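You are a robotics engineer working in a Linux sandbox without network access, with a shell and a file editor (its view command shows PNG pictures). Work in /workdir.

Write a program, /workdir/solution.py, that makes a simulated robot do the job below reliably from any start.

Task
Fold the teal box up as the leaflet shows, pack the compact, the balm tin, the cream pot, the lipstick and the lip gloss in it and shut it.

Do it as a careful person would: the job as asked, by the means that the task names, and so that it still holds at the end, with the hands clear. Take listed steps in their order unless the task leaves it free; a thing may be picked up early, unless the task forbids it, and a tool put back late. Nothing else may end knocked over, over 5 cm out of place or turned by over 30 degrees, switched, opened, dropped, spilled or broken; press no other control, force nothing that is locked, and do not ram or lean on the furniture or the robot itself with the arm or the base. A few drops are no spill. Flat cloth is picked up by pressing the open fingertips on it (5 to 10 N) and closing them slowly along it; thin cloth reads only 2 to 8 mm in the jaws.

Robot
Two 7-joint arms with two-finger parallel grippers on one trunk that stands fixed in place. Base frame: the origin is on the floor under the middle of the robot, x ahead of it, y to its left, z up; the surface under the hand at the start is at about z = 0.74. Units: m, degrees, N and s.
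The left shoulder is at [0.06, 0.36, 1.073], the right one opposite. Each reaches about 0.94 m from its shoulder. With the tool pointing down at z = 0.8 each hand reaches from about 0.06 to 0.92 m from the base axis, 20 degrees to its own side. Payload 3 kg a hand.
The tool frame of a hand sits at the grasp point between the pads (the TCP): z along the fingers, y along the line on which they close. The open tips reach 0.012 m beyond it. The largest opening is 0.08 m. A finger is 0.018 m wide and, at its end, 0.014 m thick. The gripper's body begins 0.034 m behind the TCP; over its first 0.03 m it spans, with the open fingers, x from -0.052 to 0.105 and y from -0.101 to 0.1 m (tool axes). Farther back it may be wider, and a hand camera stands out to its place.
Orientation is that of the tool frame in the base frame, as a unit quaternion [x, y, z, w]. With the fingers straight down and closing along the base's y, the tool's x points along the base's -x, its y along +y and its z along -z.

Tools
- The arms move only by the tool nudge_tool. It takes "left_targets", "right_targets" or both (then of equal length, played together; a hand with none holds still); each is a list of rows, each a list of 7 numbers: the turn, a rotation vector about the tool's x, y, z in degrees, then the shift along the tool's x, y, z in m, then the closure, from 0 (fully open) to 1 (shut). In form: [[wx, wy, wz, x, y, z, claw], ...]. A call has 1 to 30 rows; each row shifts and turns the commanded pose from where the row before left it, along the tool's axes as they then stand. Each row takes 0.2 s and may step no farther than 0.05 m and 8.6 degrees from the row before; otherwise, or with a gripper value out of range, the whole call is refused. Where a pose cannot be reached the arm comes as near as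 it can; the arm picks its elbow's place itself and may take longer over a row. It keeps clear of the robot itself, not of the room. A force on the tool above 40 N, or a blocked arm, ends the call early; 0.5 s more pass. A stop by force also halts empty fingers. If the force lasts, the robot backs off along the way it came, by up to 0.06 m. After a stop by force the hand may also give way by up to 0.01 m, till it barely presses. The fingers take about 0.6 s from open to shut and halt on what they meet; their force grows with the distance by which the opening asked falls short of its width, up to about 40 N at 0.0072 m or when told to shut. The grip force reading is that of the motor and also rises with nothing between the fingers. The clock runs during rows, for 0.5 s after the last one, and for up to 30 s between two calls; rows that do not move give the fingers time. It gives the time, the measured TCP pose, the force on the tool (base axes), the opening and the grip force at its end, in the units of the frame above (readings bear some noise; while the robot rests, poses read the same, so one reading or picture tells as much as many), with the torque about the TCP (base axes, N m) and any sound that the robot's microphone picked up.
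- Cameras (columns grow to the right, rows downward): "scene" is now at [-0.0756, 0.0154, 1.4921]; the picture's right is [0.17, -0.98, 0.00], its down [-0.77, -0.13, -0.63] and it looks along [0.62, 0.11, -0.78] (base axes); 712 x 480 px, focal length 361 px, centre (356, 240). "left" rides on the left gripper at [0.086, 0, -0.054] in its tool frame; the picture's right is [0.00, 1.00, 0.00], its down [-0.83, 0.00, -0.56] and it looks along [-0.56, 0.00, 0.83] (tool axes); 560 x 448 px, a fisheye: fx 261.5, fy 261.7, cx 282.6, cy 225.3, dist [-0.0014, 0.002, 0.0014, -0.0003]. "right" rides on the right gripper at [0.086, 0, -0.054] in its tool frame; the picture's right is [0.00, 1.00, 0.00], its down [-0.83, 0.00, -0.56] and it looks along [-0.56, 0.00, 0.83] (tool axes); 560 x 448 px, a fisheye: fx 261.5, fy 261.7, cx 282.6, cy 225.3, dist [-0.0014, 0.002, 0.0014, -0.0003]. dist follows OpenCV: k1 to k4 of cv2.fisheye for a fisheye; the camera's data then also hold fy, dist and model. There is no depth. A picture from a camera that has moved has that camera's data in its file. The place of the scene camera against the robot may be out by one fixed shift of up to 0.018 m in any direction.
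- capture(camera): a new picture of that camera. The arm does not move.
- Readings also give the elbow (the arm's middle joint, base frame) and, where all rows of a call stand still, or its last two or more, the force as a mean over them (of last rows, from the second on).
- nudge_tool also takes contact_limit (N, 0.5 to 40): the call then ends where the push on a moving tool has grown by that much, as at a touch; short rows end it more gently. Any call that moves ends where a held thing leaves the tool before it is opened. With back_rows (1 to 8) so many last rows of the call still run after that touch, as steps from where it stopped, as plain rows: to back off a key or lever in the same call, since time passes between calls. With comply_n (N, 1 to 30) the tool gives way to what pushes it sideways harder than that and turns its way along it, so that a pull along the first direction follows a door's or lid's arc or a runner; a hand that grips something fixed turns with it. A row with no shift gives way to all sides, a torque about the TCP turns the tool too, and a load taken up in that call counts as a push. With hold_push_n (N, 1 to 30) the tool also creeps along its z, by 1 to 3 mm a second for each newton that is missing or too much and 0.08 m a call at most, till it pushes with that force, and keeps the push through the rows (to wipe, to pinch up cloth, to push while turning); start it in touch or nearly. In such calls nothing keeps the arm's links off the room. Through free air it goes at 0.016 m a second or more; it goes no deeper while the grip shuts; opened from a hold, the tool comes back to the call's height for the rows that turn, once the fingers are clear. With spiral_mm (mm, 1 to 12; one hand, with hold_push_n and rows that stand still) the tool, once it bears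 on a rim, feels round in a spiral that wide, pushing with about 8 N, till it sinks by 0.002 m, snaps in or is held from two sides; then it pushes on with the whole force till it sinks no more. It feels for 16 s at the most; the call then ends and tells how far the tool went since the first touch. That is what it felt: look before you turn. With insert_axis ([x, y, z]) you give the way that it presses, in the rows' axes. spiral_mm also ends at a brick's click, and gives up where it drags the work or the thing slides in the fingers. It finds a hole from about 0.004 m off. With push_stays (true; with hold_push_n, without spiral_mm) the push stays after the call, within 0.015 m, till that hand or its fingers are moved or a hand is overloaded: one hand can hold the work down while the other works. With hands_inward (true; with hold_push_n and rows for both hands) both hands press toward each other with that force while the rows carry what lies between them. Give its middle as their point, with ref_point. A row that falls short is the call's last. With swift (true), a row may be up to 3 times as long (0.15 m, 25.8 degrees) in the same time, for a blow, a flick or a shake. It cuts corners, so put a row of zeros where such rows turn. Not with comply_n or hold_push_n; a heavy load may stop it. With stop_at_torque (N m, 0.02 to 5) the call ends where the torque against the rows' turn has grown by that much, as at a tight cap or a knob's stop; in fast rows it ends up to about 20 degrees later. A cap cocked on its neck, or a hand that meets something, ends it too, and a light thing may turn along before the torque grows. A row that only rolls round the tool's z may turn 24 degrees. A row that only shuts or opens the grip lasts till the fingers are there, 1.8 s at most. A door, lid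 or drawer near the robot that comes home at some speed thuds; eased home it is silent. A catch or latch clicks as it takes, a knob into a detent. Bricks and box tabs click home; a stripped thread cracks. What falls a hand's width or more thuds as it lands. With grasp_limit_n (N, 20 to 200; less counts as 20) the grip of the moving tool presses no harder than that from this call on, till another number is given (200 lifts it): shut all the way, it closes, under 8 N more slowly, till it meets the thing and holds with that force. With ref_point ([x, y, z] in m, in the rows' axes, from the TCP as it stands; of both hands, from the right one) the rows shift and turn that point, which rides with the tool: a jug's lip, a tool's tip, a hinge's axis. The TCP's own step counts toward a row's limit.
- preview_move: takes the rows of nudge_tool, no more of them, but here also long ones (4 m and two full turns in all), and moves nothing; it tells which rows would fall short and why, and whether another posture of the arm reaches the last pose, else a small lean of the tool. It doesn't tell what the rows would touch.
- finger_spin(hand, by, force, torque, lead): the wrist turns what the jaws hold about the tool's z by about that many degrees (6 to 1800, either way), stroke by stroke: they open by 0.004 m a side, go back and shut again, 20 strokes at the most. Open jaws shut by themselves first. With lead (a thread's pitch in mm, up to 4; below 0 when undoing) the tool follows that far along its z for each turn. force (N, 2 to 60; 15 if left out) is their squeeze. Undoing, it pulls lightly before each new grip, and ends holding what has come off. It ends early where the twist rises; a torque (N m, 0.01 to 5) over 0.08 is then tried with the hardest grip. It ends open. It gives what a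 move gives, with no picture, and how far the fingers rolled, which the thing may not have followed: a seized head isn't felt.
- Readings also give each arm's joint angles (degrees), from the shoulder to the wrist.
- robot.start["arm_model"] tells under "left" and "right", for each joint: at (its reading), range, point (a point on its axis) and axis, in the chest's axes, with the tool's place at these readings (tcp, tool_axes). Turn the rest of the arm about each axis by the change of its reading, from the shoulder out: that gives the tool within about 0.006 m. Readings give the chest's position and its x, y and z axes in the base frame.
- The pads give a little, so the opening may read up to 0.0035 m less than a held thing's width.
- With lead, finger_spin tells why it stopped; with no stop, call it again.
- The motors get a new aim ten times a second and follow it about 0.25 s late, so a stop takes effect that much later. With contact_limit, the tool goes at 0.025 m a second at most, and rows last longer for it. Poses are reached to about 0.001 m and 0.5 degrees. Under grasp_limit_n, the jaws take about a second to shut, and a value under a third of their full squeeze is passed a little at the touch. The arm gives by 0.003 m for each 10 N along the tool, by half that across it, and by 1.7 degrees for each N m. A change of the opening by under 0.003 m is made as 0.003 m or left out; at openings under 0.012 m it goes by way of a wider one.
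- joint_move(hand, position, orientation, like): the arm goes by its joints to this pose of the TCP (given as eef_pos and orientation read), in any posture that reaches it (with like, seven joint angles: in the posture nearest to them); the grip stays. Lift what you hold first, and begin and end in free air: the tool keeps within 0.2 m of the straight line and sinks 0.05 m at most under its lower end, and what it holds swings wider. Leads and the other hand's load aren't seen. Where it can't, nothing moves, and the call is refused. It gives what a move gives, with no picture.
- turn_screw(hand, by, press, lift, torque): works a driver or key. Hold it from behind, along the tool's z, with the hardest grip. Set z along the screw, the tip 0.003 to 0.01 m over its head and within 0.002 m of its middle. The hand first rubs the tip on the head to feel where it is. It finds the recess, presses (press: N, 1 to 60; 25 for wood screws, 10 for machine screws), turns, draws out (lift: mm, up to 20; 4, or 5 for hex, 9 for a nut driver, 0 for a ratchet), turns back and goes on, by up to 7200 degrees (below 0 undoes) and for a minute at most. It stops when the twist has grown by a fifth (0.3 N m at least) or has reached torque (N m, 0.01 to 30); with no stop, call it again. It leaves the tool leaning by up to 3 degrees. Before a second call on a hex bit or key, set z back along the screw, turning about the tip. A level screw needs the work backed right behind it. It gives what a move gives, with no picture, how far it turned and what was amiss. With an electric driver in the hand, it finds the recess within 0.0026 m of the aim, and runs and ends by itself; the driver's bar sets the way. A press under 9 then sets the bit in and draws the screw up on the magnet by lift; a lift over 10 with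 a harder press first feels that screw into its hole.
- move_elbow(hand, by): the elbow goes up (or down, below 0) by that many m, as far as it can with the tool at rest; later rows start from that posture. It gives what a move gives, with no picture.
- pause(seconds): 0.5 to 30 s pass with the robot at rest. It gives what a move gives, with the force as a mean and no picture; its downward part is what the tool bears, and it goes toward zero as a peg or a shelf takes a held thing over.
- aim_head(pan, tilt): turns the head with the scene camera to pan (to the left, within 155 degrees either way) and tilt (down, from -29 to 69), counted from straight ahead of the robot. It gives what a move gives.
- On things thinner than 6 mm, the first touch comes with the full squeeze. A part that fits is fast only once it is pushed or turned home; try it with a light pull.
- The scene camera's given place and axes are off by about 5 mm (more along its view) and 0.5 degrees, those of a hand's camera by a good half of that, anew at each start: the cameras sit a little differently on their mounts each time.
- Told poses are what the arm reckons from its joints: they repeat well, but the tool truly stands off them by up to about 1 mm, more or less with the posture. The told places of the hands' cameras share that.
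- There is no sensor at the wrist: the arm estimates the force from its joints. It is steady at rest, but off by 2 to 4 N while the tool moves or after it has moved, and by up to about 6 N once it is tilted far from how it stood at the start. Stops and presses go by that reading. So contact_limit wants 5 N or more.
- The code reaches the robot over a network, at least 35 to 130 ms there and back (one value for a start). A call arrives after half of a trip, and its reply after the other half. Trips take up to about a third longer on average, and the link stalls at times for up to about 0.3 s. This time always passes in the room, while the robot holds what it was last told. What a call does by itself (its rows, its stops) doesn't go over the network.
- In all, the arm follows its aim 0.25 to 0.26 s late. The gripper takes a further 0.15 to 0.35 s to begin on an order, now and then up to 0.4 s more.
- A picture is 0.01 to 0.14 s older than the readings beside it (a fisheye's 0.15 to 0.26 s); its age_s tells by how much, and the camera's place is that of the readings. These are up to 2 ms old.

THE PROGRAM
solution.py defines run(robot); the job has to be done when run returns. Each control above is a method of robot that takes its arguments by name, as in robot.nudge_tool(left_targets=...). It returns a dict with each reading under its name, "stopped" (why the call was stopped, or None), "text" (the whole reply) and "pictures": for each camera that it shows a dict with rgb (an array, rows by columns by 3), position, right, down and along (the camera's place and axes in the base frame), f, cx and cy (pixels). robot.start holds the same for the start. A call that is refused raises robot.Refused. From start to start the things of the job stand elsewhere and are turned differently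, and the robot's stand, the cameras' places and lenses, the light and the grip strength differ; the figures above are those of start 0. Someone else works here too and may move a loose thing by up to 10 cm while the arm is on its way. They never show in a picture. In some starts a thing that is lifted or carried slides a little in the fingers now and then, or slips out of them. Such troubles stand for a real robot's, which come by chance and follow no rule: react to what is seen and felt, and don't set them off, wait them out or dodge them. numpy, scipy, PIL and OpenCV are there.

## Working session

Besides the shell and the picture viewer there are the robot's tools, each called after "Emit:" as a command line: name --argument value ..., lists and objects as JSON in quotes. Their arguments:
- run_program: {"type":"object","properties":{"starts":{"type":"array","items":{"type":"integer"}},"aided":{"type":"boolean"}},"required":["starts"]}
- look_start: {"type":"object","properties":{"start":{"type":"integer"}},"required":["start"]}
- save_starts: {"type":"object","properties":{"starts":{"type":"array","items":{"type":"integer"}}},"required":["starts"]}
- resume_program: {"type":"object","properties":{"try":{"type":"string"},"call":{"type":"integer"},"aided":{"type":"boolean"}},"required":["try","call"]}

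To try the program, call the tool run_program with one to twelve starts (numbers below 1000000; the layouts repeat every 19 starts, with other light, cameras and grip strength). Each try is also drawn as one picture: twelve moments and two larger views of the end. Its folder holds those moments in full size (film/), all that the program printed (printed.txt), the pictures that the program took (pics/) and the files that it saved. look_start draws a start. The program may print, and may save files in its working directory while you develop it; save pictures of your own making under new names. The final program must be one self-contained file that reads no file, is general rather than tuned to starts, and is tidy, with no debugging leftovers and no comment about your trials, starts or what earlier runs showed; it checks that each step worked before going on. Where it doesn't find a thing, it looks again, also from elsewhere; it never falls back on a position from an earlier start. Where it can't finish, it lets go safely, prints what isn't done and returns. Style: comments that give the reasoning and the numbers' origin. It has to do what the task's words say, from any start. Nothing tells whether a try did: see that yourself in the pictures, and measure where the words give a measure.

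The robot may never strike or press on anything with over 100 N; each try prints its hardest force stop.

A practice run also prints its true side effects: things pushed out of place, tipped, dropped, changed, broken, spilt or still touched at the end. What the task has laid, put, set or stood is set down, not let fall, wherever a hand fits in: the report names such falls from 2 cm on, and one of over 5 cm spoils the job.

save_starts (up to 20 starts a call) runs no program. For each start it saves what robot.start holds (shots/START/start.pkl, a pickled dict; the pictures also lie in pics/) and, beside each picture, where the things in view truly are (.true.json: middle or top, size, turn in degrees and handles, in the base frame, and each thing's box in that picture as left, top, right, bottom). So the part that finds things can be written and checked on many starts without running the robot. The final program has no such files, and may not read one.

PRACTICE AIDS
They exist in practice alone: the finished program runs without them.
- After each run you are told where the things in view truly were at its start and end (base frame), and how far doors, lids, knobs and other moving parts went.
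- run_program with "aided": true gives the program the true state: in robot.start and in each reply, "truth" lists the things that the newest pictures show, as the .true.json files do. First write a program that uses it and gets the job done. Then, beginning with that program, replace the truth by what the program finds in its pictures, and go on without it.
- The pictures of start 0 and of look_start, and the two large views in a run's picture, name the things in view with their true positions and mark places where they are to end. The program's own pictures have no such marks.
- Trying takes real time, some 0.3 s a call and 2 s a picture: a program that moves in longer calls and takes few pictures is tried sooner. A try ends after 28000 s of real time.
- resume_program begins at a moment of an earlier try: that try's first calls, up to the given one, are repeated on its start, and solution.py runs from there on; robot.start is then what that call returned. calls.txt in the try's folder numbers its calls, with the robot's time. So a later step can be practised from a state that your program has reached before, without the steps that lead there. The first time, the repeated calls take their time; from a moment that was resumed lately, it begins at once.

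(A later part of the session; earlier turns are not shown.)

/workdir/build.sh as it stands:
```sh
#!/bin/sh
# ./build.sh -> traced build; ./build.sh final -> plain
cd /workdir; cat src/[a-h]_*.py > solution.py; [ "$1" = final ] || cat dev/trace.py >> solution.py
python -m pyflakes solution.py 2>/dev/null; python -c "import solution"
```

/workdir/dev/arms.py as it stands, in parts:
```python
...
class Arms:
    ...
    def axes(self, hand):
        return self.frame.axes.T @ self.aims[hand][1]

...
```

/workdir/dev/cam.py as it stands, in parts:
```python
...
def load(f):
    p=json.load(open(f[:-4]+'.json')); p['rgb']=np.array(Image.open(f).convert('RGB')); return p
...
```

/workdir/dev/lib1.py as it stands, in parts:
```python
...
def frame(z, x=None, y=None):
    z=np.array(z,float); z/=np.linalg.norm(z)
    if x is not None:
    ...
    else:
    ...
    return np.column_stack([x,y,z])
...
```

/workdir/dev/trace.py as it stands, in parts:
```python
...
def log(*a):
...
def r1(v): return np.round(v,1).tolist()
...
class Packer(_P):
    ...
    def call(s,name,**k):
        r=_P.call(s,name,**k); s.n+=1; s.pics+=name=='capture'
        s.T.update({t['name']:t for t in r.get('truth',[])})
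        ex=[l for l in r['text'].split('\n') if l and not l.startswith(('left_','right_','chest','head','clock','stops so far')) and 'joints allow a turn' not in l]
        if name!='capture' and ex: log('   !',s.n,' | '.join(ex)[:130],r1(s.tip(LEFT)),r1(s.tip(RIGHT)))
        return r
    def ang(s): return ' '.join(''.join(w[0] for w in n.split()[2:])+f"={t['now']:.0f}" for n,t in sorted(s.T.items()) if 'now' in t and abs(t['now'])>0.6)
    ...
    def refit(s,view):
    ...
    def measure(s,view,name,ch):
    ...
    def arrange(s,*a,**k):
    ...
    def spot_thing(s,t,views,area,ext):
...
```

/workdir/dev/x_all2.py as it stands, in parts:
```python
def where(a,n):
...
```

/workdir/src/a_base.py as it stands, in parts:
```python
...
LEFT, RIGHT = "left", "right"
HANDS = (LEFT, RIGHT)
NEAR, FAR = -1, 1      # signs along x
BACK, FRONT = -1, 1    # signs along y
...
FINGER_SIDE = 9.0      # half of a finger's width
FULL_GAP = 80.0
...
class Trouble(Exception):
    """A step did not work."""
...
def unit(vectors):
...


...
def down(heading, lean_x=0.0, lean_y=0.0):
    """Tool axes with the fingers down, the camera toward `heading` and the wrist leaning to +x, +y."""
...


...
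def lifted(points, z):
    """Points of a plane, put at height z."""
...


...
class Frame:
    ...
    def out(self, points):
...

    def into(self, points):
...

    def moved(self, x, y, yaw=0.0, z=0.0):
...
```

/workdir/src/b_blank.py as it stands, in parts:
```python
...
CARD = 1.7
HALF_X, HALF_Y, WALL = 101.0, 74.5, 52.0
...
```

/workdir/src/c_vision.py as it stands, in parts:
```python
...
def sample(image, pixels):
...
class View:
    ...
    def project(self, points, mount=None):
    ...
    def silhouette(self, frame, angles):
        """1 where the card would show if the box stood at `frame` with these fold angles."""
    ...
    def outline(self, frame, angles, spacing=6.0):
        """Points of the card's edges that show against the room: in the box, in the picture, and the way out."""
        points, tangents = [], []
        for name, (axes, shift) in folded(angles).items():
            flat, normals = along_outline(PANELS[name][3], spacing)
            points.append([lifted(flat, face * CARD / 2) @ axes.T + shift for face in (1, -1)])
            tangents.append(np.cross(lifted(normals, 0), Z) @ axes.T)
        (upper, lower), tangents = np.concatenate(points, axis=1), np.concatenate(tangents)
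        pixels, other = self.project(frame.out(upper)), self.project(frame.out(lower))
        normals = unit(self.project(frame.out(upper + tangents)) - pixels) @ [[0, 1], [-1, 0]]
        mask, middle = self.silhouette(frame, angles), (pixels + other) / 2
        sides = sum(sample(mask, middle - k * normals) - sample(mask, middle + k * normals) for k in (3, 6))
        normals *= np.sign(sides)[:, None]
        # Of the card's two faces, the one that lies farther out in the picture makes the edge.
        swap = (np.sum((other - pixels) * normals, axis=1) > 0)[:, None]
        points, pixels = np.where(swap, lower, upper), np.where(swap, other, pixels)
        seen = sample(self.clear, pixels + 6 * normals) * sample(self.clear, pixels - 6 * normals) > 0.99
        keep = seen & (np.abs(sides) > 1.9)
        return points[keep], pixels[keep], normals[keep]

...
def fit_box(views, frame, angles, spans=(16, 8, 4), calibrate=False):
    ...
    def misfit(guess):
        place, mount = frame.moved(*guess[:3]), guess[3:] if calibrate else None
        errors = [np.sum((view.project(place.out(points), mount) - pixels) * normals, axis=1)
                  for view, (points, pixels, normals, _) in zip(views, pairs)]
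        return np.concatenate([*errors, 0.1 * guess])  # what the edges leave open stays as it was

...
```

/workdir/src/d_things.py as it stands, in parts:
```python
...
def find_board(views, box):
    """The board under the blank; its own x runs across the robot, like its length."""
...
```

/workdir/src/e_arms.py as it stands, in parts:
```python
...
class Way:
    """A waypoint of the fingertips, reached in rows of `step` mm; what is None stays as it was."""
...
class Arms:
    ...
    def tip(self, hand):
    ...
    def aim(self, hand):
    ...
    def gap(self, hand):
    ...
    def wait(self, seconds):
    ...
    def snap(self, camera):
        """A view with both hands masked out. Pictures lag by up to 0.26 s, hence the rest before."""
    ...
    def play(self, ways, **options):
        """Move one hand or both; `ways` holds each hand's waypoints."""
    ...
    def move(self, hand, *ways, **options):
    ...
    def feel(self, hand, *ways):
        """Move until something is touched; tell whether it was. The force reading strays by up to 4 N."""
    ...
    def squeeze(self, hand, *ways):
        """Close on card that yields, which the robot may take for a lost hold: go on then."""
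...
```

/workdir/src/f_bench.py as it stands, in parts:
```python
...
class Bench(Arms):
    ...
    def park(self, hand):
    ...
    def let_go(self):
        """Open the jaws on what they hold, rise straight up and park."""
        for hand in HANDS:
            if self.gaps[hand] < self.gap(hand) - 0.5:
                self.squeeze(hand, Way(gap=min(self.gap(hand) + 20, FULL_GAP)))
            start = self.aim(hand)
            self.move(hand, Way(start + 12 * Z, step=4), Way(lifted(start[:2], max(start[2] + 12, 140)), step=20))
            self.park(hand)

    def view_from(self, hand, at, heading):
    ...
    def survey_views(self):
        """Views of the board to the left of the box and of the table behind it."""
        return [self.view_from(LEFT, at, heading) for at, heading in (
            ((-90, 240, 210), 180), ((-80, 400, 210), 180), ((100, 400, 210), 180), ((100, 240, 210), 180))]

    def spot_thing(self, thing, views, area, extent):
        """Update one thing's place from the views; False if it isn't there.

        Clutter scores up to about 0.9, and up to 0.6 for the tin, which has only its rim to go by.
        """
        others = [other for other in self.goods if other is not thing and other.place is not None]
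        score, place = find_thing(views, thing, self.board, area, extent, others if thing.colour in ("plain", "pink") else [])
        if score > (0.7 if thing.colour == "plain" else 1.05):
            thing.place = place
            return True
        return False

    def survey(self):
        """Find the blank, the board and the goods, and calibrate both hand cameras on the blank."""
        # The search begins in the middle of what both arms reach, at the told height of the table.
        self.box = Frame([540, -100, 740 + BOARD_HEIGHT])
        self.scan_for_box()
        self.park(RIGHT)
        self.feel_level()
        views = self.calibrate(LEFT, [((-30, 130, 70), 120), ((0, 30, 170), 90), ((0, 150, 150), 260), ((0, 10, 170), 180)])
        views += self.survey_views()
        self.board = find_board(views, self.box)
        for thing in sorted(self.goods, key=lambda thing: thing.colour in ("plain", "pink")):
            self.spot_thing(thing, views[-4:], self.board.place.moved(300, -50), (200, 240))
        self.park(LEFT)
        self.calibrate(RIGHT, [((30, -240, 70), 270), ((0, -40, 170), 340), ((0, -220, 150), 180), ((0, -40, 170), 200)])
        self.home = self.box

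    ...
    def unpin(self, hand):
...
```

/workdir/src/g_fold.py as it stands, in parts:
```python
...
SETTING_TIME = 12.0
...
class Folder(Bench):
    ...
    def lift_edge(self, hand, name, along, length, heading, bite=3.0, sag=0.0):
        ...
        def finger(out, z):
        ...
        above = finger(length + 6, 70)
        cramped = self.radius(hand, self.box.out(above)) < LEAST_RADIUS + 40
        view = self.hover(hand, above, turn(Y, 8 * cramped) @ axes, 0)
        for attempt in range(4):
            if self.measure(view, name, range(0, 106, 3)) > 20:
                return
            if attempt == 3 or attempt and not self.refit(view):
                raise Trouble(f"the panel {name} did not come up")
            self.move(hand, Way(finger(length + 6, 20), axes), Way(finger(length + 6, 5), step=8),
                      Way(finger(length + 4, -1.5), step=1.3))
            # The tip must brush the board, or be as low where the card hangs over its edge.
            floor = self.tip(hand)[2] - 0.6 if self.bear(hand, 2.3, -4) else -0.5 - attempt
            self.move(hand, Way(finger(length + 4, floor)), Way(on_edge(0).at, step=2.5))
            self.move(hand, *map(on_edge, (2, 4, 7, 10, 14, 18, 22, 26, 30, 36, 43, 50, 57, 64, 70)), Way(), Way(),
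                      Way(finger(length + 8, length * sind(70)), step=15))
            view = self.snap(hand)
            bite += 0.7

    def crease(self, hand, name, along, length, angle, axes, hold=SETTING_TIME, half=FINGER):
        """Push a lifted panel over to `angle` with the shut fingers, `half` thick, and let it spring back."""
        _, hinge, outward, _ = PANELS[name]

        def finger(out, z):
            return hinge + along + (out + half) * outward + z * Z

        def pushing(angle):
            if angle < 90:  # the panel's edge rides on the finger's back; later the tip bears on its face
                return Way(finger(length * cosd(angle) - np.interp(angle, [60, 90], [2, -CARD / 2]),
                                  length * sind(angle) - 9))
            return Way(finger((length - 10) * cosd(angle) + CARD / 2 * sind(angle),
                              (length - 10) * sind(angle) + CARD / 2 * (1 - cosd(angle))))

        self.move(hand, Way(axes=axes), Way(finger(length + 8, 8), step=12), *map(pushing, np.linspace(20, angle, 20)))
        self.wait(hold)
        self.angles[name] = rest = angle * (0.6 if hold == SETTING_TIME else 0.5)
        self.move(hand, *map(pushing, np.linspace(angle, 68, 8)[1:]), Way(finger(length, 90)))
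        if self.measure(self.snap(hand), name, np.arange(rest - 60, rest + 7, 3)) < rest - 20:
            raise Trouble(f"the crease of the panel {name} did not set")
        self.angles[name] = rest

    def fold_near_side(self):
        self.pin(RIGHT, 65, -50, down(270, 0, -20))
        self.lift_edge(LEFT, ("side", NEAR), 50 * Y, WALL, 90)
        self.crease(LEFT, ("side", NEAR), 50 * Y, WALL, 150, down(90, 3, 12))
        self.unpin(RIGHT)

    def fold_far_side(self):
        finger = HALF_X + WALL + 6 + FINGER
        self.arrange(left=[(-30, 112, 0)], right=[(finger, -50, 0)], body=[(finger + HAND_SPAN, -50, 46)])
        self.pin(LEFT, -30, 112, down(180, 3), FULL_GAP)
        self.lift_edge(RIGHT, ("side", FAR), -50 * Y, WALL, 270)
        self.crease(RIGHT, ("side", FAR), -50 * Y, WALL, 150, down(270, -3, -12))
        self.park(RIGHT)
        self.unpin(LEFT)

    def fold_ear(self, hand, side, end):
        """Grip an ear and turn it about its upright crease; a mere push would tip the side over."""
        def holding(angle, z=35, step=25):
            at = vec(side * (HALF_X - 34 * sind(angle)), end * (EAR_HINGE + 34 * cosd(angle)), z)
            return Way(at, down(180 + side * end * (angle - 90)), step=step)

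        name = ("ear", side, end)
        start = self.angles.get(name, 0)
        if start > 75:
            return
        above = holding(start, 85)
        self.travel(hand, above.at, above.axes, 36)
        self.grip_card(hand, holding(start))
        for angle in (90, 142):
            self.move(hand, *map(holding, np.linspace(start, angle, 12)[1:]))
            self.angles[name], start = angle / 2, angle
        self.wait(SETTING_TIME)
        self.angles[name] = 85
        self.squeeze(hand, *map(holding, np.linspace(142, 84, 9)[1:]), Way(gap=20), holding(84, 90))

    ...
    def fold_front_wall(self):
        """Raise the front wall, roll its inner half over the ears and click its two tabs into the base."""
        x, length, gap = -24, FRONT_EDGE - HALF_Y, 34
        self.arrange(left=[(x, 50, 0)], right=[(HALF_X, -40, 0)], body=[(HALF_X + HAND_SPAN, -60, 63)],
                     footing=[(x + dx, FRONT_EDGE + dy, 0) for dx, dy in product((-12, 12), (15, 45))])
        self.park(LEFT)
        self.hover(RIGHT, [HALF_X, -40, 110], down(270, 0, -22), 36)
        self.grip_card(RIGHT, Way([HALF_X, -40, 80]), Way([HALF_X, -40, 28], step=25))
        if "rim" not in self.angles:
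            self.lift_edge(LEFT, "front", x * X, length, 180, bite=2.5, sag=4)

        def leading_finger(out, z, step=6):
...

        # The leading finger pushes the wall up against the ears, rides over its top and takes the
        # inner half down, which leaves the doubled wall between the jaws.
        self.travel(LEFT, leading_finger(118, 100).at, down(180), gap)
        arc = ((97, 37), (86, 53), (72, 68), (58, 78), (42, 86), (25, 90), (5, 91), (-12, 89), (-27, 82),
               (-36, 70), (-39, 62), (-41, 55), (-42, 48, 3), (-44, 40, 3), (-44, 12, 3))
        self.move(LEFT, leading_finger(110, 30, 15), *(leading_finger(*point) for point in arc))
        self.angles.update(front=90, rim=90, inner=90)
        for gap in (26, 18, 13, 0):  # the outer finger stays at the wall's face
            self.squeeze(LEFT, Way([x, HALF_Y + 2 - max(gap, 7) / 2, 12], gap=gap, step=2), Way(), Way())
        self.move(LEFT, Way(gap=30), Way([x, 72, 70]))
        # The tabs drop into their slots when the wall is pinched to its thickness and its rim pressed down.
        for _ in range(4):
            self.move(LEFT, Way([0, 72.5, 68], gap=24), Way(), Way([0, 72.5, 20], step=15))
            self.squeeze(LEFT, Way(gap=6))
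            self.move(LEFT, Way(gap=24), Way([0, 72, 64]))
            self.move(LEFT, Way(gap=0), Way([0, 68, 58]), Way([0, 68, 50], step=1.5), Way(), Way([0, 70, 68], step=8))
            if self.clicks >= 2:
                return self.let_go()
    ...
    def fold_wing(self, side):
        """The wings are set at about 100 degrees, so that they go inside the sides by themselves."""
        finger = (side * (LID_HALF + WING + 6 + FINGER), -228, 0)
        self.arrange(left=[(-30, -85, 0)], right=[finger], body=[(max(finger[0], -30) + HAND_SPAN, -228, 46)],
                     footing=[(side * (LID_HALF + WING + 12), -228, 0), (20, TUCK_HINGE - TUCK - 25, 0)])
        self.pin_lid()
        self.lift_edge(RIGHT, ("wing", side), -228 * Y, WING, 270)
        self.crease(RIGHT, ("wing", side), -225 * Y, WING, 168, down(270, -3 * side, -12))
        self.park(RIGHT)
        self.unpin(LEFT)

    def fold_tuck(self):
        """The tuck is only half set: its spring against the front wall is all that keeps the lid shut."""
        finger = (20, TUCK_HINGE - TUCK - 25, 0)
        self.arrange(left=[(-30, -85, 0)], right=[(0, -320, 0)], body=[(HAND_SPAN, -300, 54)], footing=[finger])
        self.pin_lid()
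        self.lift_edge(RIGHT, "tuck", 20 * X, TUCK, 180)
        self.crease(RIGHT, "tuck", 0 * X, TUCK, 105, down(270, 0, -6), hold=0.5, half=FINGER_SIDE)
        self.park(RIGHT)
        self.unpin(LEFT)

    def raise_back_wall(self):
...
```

View /workdir/m.png

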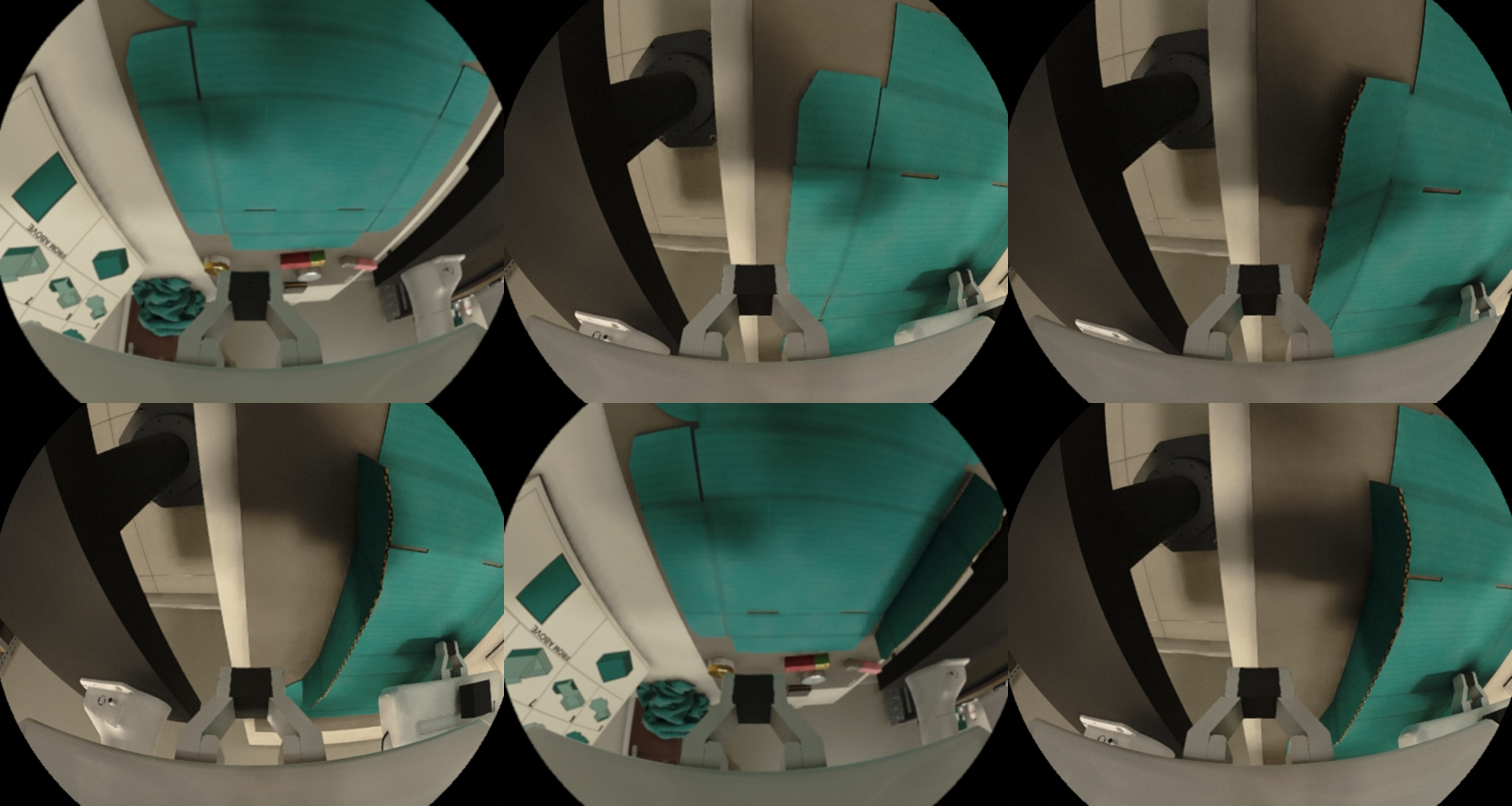

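```bash
cd /workdir && cat > dev/ed.py <<'E'
def ed(f,*pairs):
    import glob
    f=glob.glob(f'/workdir/src/{f}_*.py')[0]; s=open(f).read()
    for a,b in zip(pairs[::2],pairs[1::2]):
        assert a in s,(f,a); s=s.replace(a,b)
    open(f,'w').write(s)
E
python - <<'E'
exec(open('dev/ed.py').read())
ed('c','''            points.append([lifted(flat, face * CARD / 2) @ axes.T + shift for face in (1, -1)])
''','''            # The cut edges are brown, so the teal ends with the face that is turned to the camera.
            face = np.sign((frame.into(self.place) - shift) @ axes[:, 2])
            points.append(lifted(flat, face * CARD / 2) @ axes.T + shift)
''','''        (upper, lower), tangents = np.concatenate(points, axis=1), np.concatenate(tangents)
        pixels, other = self.project(frame.out(upper)), self.project(frame.out(lower))
        normals = unit(self.project(frame.out(upper + tangents)) - pixels) @ [[0, 1], [-1, 0]]
        mask, middle = self.silhouette(frame, angles), (pixels + other) / 2
        sides = sum(sample(mask, middle - k * normals) - sample(mask, middle + k * normals) for k in (3, 6))
        normals *= np.sign(sides)[:, None]
        # Of the card's two faces, the one that lies farther out in the picture makes the edge.
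        swap = (np.sum((other - pixels) * normals, axis=1) > 0)[:, None]
        points, pixels = np.where(swap, lower, upper), np.where(swap, other, pixels)
''','''        points, tangents = np.concatenate(points), np.concatenate(tangents)
        pixels = self.project(frame.out(points))
        normals = unit(self.project(frame.out(points + tangents)) - pixels) @ [[0, 1], [-1, 0]]
        mask = self.silhouette(frame, angles)
        sides = sum(sample(mask, pixels - k * normals) - sample(mask, pixels + k * normals) for k in (3, 6))
        normals *= np.sign(sides)[:, None]
''')
ed('g','''        self.move(hand, Way(axes=axes), Way(finger(length + 8, 8), step=12), *map(pushing, np.linspace(20, angle, 20)))
        self.wait(hold)
        self.angles[name] = rest = angle * (0.6 if hold == SETTING_TIME else 0.5)
        self.move(hand, *map(pushing, np.linspace(angle, 68, 8)[1:]), Way(finger(length, 90)))
        if self.measure(self.snap(hand), name, np.arange(rest - 60, rest + 7, 3)) < rest - 20:
            raise Trouble(f"the crease of the panel {name} did not set")
        self.angles[name] = rest
''','''        start = np.clip(self.angles[name] - 15, 20, 68)
        self.move(hand, Way(axes=axes), Way(pushing(start).at + 13 * outward, step=12),
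                  *map(pushing, np.linspace(start, angle, 20)))
        self.wait(hold)
        self.angles[name] = angle * (0.6 if hold == SETTING_TIME else 0.5)
        self.move(hand, *map(pushing, np.linspace(angle, 68, 8)[1:]))
        self.park(hand)

    def check_crease(self, holder, name):
        """The holding hand lets go and looks: from over the blank the panel's top edge shows against the board."""
        rest = self.angles[name]
        self.move(holder, Way(self.aim(holder) + 15 * Z, step=5), Way(lifted(self.aim(holder)[:2], 120)))
        view = self.snap(holder)
        self.refit(view)
        if self.measure(view, name, np.arange(20, rest + 8, 2)) < rest - 12:
            raise Trouble(f"the crease of the panel {name} did not set")
        self.park(holder)

    def crease_side(self, hand, side, axes):
        self.crease(hand, ("side", side), -50 * side * Y, WALL, 150, axes)
        # Bent that far, a side presses its ears on the flat walls, which splays them a little.
        self.angles.update({("ear", side, end): -11 for end in (BACK, FRONT)})
''','''        self.crease(LEFT, ("side", NEAR), 50 * Y, WALL, 150, down(90, 3, 12))
        self.unpin(RIGHT)
''','''        self.crease_side(LEFT, NEAR, down(90, 3, 12))
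        self.check_crease(RIGHT, ("side", NEAR))
''','''        self.crease(RIGHT, ("side", FAR), -50 * Y, WALL, 150, down(270, -3, -12))
        self.park(RIGHT)
        self.unpin(LEFT)
''','''        self.crease_side(RIGHT, FAR, down(270, -3, -12))
        self.check_crease(LEFT, ("side", FAR))
''','''down(270, -3 * side, -12))
        self.park(RIGHT)
        self.unpin(LEFT)
''','''down(270, -3 * side, -12))
        self.check_crease(LEFT, ("wing", side))
''','''half=FINGER_SIDE)
        self.park(RIGHT)
        self.unpin(LEFT)
''','''half=FINGER_SIDE)
        self.check_crease(LEFT, "tuck")
''','start = self.angles.get(name, 0)','start = max(self.angles[name], 0)')
ed('f','''        return [self.view_from(LEFT, at, heading) for at, heading in (
            ((-90, 240, 210), 180), ((-80, 400, 210), 180), ((100, 400, 210), 180), ((100, 240, 210), 180))]
''','''        stations = self.board.place.out([(240, 80, 210), (400, 70, 210), (400, -110, 210), (240, -110, 210)])
        return [self.view_from(LEFT, at, 180) for at in self.box.into(stations)]
''','''        views += self.survey_views()
''','''        self.board = find_board(views, self.box)
        views += self.survey_views()
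''','else 1.05','else 0.95')
s=open('dev/trace.py').read()
s=s.replace("        if name!='capture' and ex: log('   !',s.n,' | '.join(ex)[:130]","        if name!='capture' and ex: log('   !',s.n,' | '.join(ex).replace('the force on the tool','force').split('; the commanded')[0][:130]")
open('dev/trace.py','w').write(s)
E
./build.sh
```

```text
(no output)
```

Emit:
run_program --starts '[21,34]' --aided true

```text
start 21: the program ran to its end; ended at 378 s after 164 calls; force stops 1, the hardest at 49 N; side effects: flat box left side is still touched; picture: runs/039_start21/film.png
truly, at the start (base frame, m): teal box middle [0.438, -0.194, 0.749], turned -180.0 degrees; compact middle [0.607, 0.061, 0.756], turned -42.0 degrees; teal box inside top [0.438, -0.195, 0.75], turned -180.0 degrees; balm tin middle [0.588, 0.212, 0.757], turned -53.0 degrees; cream pot middle [0.34, 0.065, 0.76], turned 15.0 degrees; lipstick middle [0.398, 0.132, 0.758], turned 103.0 degrees; lip gloss middle [0.261, 0.067, 0.757], turned 90.0 degrees; teal box left back ear middle [0.565, -0.294, 0.749], turned to 0.0 degrees (shut 90.0, open 0.0); teal t-shirt middle [0.747, 0.318, 0.784], its own corners (two of the hem, then the upper outer ends) [[0.653, 0.31, 0.744], [0.757, 0.337, 0.742], [0.666, 0.189, 0.752], [0.678, 0.378, 0.741]], the middle of its top edge [0.857, 0.286, 0.744], 12% lying open; teal box left side middle [0.565, -0.194, 0.749], turned to 0.0 degrees (shut 90.0, open 0.0); teal box inner wall middle [0.438, -0.037, 0.749], turned to 0.0 degrees (shut 90.0, open 0.0); teal box left lid wing middle [0.556, -0.395, 0.749], turned to 0.0 degrees (shut 90.0, open 0.0); teal box back wall middle [0.438, -0.294, 0.749], turned to -0.0 degrees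 (shut 90.0, open 0.0); kit board middle [0.43, -0.205, 0.744], turned -90.0 degrees; teal box left front ear middle [0.565, -0.092, 0.749], turned to -0.0 degrees (shut 90.0, open 0.0); teal box wall top middle [0.438, -0.065, 0.749], turned to 0.0 degrees (shut 90.0, open 0.0)
truly, at the end (base frame, m): teal box middle [0.449, -0.173, 0.749], turned 180.0 degrees; compact middle [0.61, 0.061, 0.756], turned -41.0 degrees; teal box inside top [0.449, -0.175, 0.75], turned 180.0 degrees; balm tin middle [0.588, 0.212, 0.757], turned -53.0 degrees; cream pot middle [0.34, 0.065, 0.76], turned 15.0 degrees; lipstick middle [0.398, 0.132, 0.758], turned 103.0 degrees; lip gloss middle [0.261, 0.067, 0.757], turned 90.0 degrees; teal box left back ear middle [0.522, -0.249, 0.775], turned to 84.1 degrees (shut 90.0, open 0.0); teal box left side middle [0.55, -0.174, 0.775], turned to 89.9 degrees (shut 90.0, open 0.0); teal box inner wall middle [0.449, -0.091, 0.803], turned to 55.9 degrees (shut 90.0, open 0.0); teal box wall top middle [0.449, -0.067, 0.792], turned to 52.4 degrees (shut 90.0, open 0.0); teal box front wall middle [0.449, -0.082, 0.769], turned to 51.1 degrees (shut 90.0, open 0.0); teal box left front ear middle [0.521, -0.1, 0.775], turned to 87.9 degrees (shut 90.0, open 0.0); teal box right front ear middle [0.377, -0.099, 0.775], turned to 87.1 degrees (shut 90.0, open 0.0); teal box back wall middle [0.448, -0.274, 0.749], turned to 0.0 degrees (shut 90.0, open 0.0); kit board middle [0.431, -0.205, 0.744], turned -90.0 degrees
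truly, parts that move: teal box left back ear turns from 90 (shut) to 0 (open) degrees: 0 at the start, -25.2 to 142.6 on the way, 84.1 at the end; teal box left side turns from 90 (shut) to 0 (open) degrees: 0 at the start, 0 to 148 on the way, 89.9 at the end; teal box inner wall turns from 90 (shut) to 0 (open) degrees: 0 at the start, 0 to 107 on the way, 55.9 at the end; teal box left lid wing turns from 90 (shut) to 0 (open) degrees: 0 at the start, 0 to 0.1 on the way, 0.1 at the end; teal box back wall turns from 90 (shut) to 0 (open) degrees: -0 at the start, -1.7 to 0.1 on the way, 0 at the end; teal box left front ear turns from 90 (shut) to 0 (open) degrees: -0 at the start, -25.2 to 141.9 on the way, 87.9 at the end; teal box wall top turns from 90 (shut) to 0 (open) degrees: 0 at the start, -0.1 to 102.3 on the way, 52.4 at the end; teal box lid flap turns from 90 (shut) to 0 (open) degrees: 0 at the start, 0 to 0 on the way, 0 at the end
Mishap: stopped in row 6 (left hand): the force on the tool passed its limit at 49 N (the readings are from after the stop); the commanded pose is now the measured one.
Not done: locking the front wall, folding the far wing, folding the near wing, folding the tuck, raising the back wall, packing the compact, packing the balm tin, packing the cream pot, packing the lipstick, packing the lip gloss, shutting the lid.
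The hands could not be parked: a pose was out of reach.

start 34: the program ran to its end; ended at 366 s after 160 calls; force stops 0; side effects: flat box left side is still touched; picture: runs/039_start34/film.png
truly, at the start (base frame, m): teal box middle [0.634, -0.166, 0.749], turned 168.0 degrees; compact middle [0.654, 0.293, 0.757], turned 121.0 degrees; teal box inside top [0.634, -0.167, 0.75], turned 168.0 degrees; balm tin middle [0.624, 0.075, 0.757], turned 10.0 degrees; cream pot middle [0.734, 0.193, 0.76], turned -22.0 degrees; lipstick middle [0.853, 0.169, 0.75], turned -36.0 degrees; lip gloss middle [0.498, 0.061, 0.757], turned 52.0 degrees; teal box back wall middle [0.613, -0.264, 0.749], turned to -0.0 degrees (shut 90.0, open 0.0); kit board middle [0.63, -0.105, 0.744], turned -90.0 degrees; teal box right side middle [0.51, -0.139, 0.749], turned to 0.0 degrees (shut 90.0, open 0.0); teal box right back ear middle [0.489, -0.237, 0.749], turned to 0.0 degrees (shut 90.0, open 0.0); teal box front wall middle [0.656, -0.067, 0.749], turned to -0.0 degrees (shut 90.0, open 0.0); teal box left side middle [0.759, -0.192, 0.749], turned to 0.0 degrees (shut 90.0, open 0.0); teal box wall top middle [0.662, -0.039, 0.749], turned to 0.0 degrees (shut 90.0, open 0.0); teal box left back ear middle [0.737, -0.29, 0.749], turned to 0.0 degrees (shut 90.0, open 0.0); teal box lid middle [0.593, -0.359, 0.749], turned to 0.0 degrees (shut 90.0, open 0.0)
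truly, at the end (base frame, m): teal box middle [0.576, -0.173, 0.749], turned 180.0 degrees; compact middle [0.655, 0.293, 0.757], turned 121.0 degrees; teal box inside top [0.576, -0.174, 0.75], turned 180.0 degrees; balm tin middle [0.61, 0.001, 0.757], turned 10.0 degrees; cream pot middle [0.735, 0.193, 0.76], turned -22.0 degrees; lipstick middle [0.853, 0.169, 0.75], turned -36.0 degrees; lip gloss middle [0.499, 0.061, 0.757], turned 52.0 degrees; teal box left back ear middle [0.649, -0.249, 0.775], turned to 83.8 degrees (shut 90.0, open 0.0); teal box wall top middle [0.576, -0.101, 0.801], turned to 88.5 degrees (shut 90.0, open 0.0); teal box left side middle [0.677, -0.174, 0.775], turned to 89.7 degrees (shut 90.0, open 0.0); teal box inner wall middle [0.576, -0.103, 0.776], turned to 90.6 degrees (shut 90.0, open 0.0); teal box front wall middle [0.576, -0.098, 0.775], turned to 89.5 degrees (shut 90.0, open 0.0); teal box right front ear middle [0.504, -0.1, 0.775], turned to 89.6 degrees (shut 90.0, open 0.0); teal box left front ear middle [0.648, -0.101, 0.775], turned to 89.6 degrees (shut 90.0, open 0.0); kit board middle [0.631, -0.105, 0.744], turned -90.0 degrees; teal box back wall middle [0.575, -0.274, 0.749], turned to -0.1 degrees (shut 90.0, open 0.0)
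truly, parts that move: teal box back wall turns from 90 (shut) to 0 (open) degrees: -0 at the start, -0.4 to 0.1 on the way, -0.1 at the end; teal box right side turns from 90 (shut) to 0 (open) degrees: 0 at the start, 0 to 147.7 on the way, 89.8 at the end; teal box right back ear turns from 90 (shut) to 0 (open) degrees: 0 at the start, -10.5 to 142.4 on the way, 84.3 at the end; teal box front wall turns from 90 (shut) to 0 (open) degrees: -0 at the start, -0.6 to 90.5 on the way, 89.5 at the end; teal box left side turns from 90 (shut) to 0 (open) degrees: 0 at the start, 0 to 147.5 on the way, 89.7 at the end; teal box wall top turns from 90 (shut) to 0 (open) degrees: 0 at the start, -0.1 to 102.2 on the way, 88.5 at the end; teal box left back ear turns from 90 (shut) to 0 (open) degrees: 0 at the start, -23.6 to 141.7 on the way, 83.8 at the end; teal box lid turns from 90 (shut) to 0 (open) degrees: 0 at the start, 0 to 0.3 on the way, 0 at the end
Mishap: a pose was out of reach.
Not done: locking the front wall, folding the far wing, folding the near wing, folding the tuck, raising the back wall, packing the compact, packing the balm tin, packing the cream pot, packing the lipstick, packing the lip gloss, shutting the lid.
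The hands could not be parked: a pose was out of reach.
```

```bash
cd /workdir && tail -n +17 runs/039_start21/log.txt | cut -c1-220; echo; tail -n +17 runs/039_start34/log.txt | grep -v bear | cut -c1-250; tail -12 runs/039_start34/calls.txt | cut -c1-250
```

```text
  63 fit q0.99 d[0.5,-1.3],-0.4 err[-0.7,0.0],-0.3 fold_near_side
  63 angle ('side',-1) 92
DONE 64 121s fold_near_side rbe=-12 rfe=-12 rs=88
  68 fit q0.97 d[0.7,-0.4],0.2 err[-0.0,-0.4],-0.1 arrange
  drag to [373.7,-194.0] [-55.0,10.0]
  74 fit q0.91 d[4.5,1.8],-0.3 err[4.3,0.9],-0.3 pin
  76 bear l True 1.9 -4.8 15.4
  79 fit q1.00 d[-4.6,-1.6],0.4 err[-0.3,-0.7],0.1 lift_edge
  79 angle ('side',1) 3
  80 bear r True 0.4 -1.5 4.2
  84 angle ('side',1) 36
  91 fit q0.96 d[1.7,0.1],-0.0 err[1.4,0.4],0.1 fold_far_side
  91 angle ('side',1) 94
DONE 92 183s fold_far_side lbe=-11 lfe=-11 ls=88 rbe=-12 rfe=-12 rs=88
  96 fit q0.96 d[-1.6,-0.1],-0.2 err[-0.3,0.4],-0.1 arrange
  drag to [448.7,-174.0] [20.0,30.0]
  102 fit q0.98 d[0.4,1.4],0.1 err[0.1,0.5],0.1 pin
  104 bear l True 3.0 -3.8 15.8
DONE 119 264s fold_ears lbe=84 lfe=-11 ls=88 rbe=85 rfe=-12 rs=89
  122 fit q0.98 d[-0.5,-1.3],-0.2 err[-0.4,-0.9],-0.1 pin
  124 bear r True 2.9 -3.9 20.8
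DONE 139 330s fold_ears bw=-1 lbe=84 lfe=84 ls=89 l=1 rbe=85 rfe=84 rs=89
  143 fit q0.99 d[-1.1,2.2],0.8 err[-1.5,2.3],0.7 fold_front_wall
  147 fit q0.97 d[0.5,0.4],-0.9 err[-0.0,0.7],-0.2 lift_edge
  147 angle front 3
  148 bear l True 0.6 -1.5 5.4
  152 angle front 27
   ! 157 stopped in row 4 (left hand): the held thing left the tool [-24.1,69.1,12.2] [101.8,-39.5,28.0]
   ! 162 stopped in row 6 (left hand): force passed its limit at 49 N (the readings are from after the stop) [1.8,69.0,55.4] [101.7,-39.8,27.5]
FAIL 162 Halted('stopped in row 6 (left hand): the force on the tool passed its limit at 49 N (the readings are from after the st [('fold_front_wall',943),('move',537),('play',534)] fw=53 iw=67 lbe=84 lfe=88 ls=90 rbe=85
   ! 163 left hand out of reach,approached as far as the arm can: row 5 (row 5: the arm would meet the other arm; short by 0.006 m and 0.0 [1.1,68.5,96.4] [101.8,-40.3,27.4]
   ! 164 left hand out of reach,approached as far as the arm can: row 1 (row 1: the arm would meet the other arm; short by 0.004 m and 0.0 [1.1,68.6,96.4] [101.8,-40.3,27.4]

  63 fit q0.99 d[1.3,0.2],-0.4 err[-0.0,-0.0],0.4 fold_near_side
  63 angle ('side',-1) 92
DONE 64 119s fold_near_side rbe=-10 rfe=-10 rs=88
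  68 fit q0.97 d[-0.7,-0.9],0.1 err[-0.9,-0.8],0.5 arrange
  drag to [575.6,-173.5] [-55.0,-70.0]
  74 fit q0.89 d[6.0,1.3],-0.1 err[4.6,-0.2],-0.1 pin
  79 fit q1.00 d[-4.8,0.3],0.5 err[-0.2,0.1],0.4 lift_edge
  79 angle ('side',1) 3
  84 angle ('side',1) 36
  91 fit q0.99 d[-0.3,-1.2],-0.6 err[0.5,-0.1],-0.2 fold_far_side
  91 angle ('side',1) 92
DONE 92 183s fold_far_side lbe=-10 lfe=-10 ls=88 rbe=-10 rfe=-10 rs=88
  95 fit q1.00 d[-0.7,0.3],-0.2 err[-0.3,0.2],-0.4 pin
DONE 112 250s fold_ears lbe=84 lfe=-10 ls=88 rbe=84 rfe=-10 rs=88
  115 fit q0.98 d[-0.3,-0.8],-0.3 err[0.4,-0.6],0.3 pin
DONE 132 314s fold_ears lbe=84 lfe=84 ls=88 rbe=84 rfe=84 rs=89
  136 fit q0.96 d[0.6,0.6],0.4 err[0.0,-0.0],-0.3 fold_front_wall
  140 fit q0.97 d[-0.3,-0.2],-0.3 err[-0.3,-0.3],0.4 lift_edge
  140 angle front 0
  145 angle front 27
   ! 157 heard: click,click [-0.5,69.1,67.3] [101.2,-39.3,27.8]
   ! 158 left hand out of reach,approached as far as the arm can: row 4 (row 4: the arm would meet the other arm; short by 0.016 m and 0.0 [-0.7,69.0,83.7] [101.3,-39.5,27.8]
FAIL 158 Halted('a pose was out of reach') [('fold_front_wall',948),('let_go',613),('move',537)] fw=90 iw=91 lbe=84 lfe=90 ls=90 rbe=84 rfe=90 rs=90 wt=88
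   ! 159 left hand out of reach,approached as far as the arm can: row 1 (row 1: the arm would meet the other arm; short by 0.003 m and 0.0 [-0.5,69.0,84.5] [101.2,-39.4,27.8]
   ! 160 left hand out of reach,approached as far as the arm can: row 1 (row 1: the arm would meet the other arm; short by 0.004 m and 0.0 [-0.6,69.0,84.3] [101.3,-39.5,27.8]
149 349.7 s nudge_tool
150 351.1 s nudge_tool
151 352.4 s nudge_tool
152 354.2 s nudge_tool
153 355.9 s nudge_tool
154 357.7 s nudge_tool
155 359.0 s nudge_tool
156 360.2 s nudge_tool
157 363.5 s nudge_tool
158 364.9 s nudge_tool
159 365.6 s nudge_tool
160 366.3 s nudge_tool
```

```bash
cd /workdir && python - <<'E'
exec(open('dev/ed.py').read())
ed('c','''        errors = [np.sum((view.project(place.out(points), mount) - pixels) * normals, axis=1)
''','''        # Raised edges count for less: their fold angles are only known to a few degrees.
        errors = [np.sum((view.project(place.out(points), mount) - pixels) * normals, axis=1) / (1 + points[:, 2] / 12)
''')
ed('f','''        """Open the jaws on what they hold, rise straight up and park."""
        for hand in HANDS:
            if self.gaps[hand] < self.gap(hand) - 0.5:
                self.squeeze(hand, Way(gap=min(self.gap(hand) + 20, FULL_GAP)))
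            start = self.aim(hand)
            self.move(hand, Way(start + 12 * Z, step=4), Way(lifted(start[:2], max(start[2] + 12, 140)), step=20))
            self.park(hand)
''','''        """Open the jaws on what they hold, draw both hands back along their fingers and park them."""
        ways = {}
        for hand, apart in ((LEFT, Y), (RIGHT, -Y)):
            if self.gaps[hand] < self.gap(hand) - 0.5:
                self.squeeze(hand, Way(gap=min(self.gap(hand) + 20, FULL_GAP)))
            start, back = self.aim(hand), -self.aims[hand][1][:, 2] @ self.box.axes
            free = start + max(75 - start[2], 12) / max(back[2], 0.5) * back
            ways[hand] = [Way(start + 12 * back, step=4), Way(free, step=20), Way(free + 40 * apart + 20 * Z, step=20)]
        self.play(ways)
        for hand in HANDS:
            self.park(hand)
''','''    def survey(self):
''','''    def spot_goods(self, views):
        """The tin and the gloss come last: the pot's rim and the lipstick's highlights look like them."""
        for thing in self.goods:
            thing.place = None
        for thing in sorted(self.goods, key=lambda thing: thing.colour in ("plain", "pink")):
            self.spot_thing(thing, views, self.board.place.moved(260, -50), (240, 240))

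    def survey(self):
''','''        for thing in sorted(self.goods, key=lambda thing: thing.colour in ("plain", "pink")):
            self.spot_thing(thing, views[-4:], self.board.place.moved(300, -50), (200, 240))
''','''        self.spot_goods(views[-4:])
''')
ed('g','''            raise Trouble(f"the crease of the panel {name} did not set")
''','''            raise Trouble(f"the crease of the panel {name} did not set")
        self.angles[name] = min(self.angles[name], rest - 1)
''','''            self.move(hand, Way(finger(length + 6, 20), axes), Way(finger(length + 6, 5), step=8),
                      Way(finger(length + 4, -1.5), step=1.3))
''','''            self.move(hand, Way(finger(length + 6, 32), axes))
            if self.feel(hand, Way(finger(length + 6, 5), step=4)):
                raise Trouble(f"something lies beside the panel {name}")
            self.move(hand, Way(finger(length + 4, -1.5), step=1.3))
''','''        self.arrange(left=[(x, 50, 0)]''','''        self.spot_goods(self.survey_views())  # they may have been moved into the fingers' way
        self.arrange(left=[(x, 50, 0)]''','''        for gap in (26, 18, 13, 0):  # the outer finger stays at the wall's face
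            self.squeeze(LEFT, Way([x, HALF_Y + 2 - max(gap, 7) / 2, 12], gap=gap, step=2), Way(), Way())
''','''        for gap in (26, 18, 13, 7):  # the outer finger stays at the wall's face
            self.squeeze(LEFT, Way([x, HALF_Y + 2 - max(gap, 7) / 2, 12], gap=gap, step=2), Way(), Way())
        for z in (10, 8, 6, 4):
            self.squeeze(LEFT, Way([x, 73, z], step=1), Way())
''')
E
cat >> dev/trace.py <<'E'
_P2=Packer
VERBOSE=('fold_front_wall','shut')
class Packer(_P2):
    k=0; skip=0; verbose=False
    def __init__(s,robot):
        if robot.start['clock']==0: return _P2.__init__(s,robot)
        import glob
        S=[pickle.load(open(f,'rb')) for f in glob.glob('/workdir/runs/*/state*.pkl')]
        b=min(S,key=lambda d:abs(d['now']['clock']-robot.start['clock'])/1e4+sum(np.abs(np.array(d['now'][k])-robot.start[k]).sum() for k in ('left_eef_pos','right_eef_pos')))
        s.__dict__.update(thaw(b)); s.robot=robot; s.skip=s.k; s.k=0
    def call(s,name,**k):
        r=_P2.call(s,name,**k)
        if s.verbose and name=='nudge_tool':
            h=LEFT if 'left_targets' in k else RIGHT
            log('    ~',s.n,h[0],r1(s.tip(h)),r1(s.gap(h)),np.round(s.now[h+'_wrist_force']).astype(int).tolist(),' '.join(a for a in s.ang().split() if a.split('=')[0] in ('fw','wt','iw','l','lf','bw')))
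        return r
    def attempt(s,step,*a,**k):
        s.k+=1
        if s.k<=s.skip: return
        s.verbose=step.__name__ in VERBOSE
        _P2.attempt(s,step,*a,**k)
        d={k:v for k,v in s.__dict__.items() if k not in ('robot','skip')}; d['now']={k:v for k,v in s.now.items() if k!='pictures'}
        pickle.dump(freeze(d),open(f'state{s.k}.pkl','wb'))
def freeze(o):
    if isinstance(o,(Frame,Thing)): return {'__c':type(o).__name__,**freeze(o.__dict__)}
    if isinstance(o,dict): return {k:freeze(v) for k,v in o.items()}
    return [freeze(v) for v in o] if isinstance(o,list) else o
def thaw(o):
    if isinstance(o,dict):
        d={k:thaw(v) for k,v in o.items()}
        if '__c' not in d: return d
        r=object.__new__(globals()[d.pop('__c')]); r.__dict__.update(d); return r
    return [thaw(v) for v in o] if isinstance(o,list) else o
E
./build.sh
```

```text
(no output)
```

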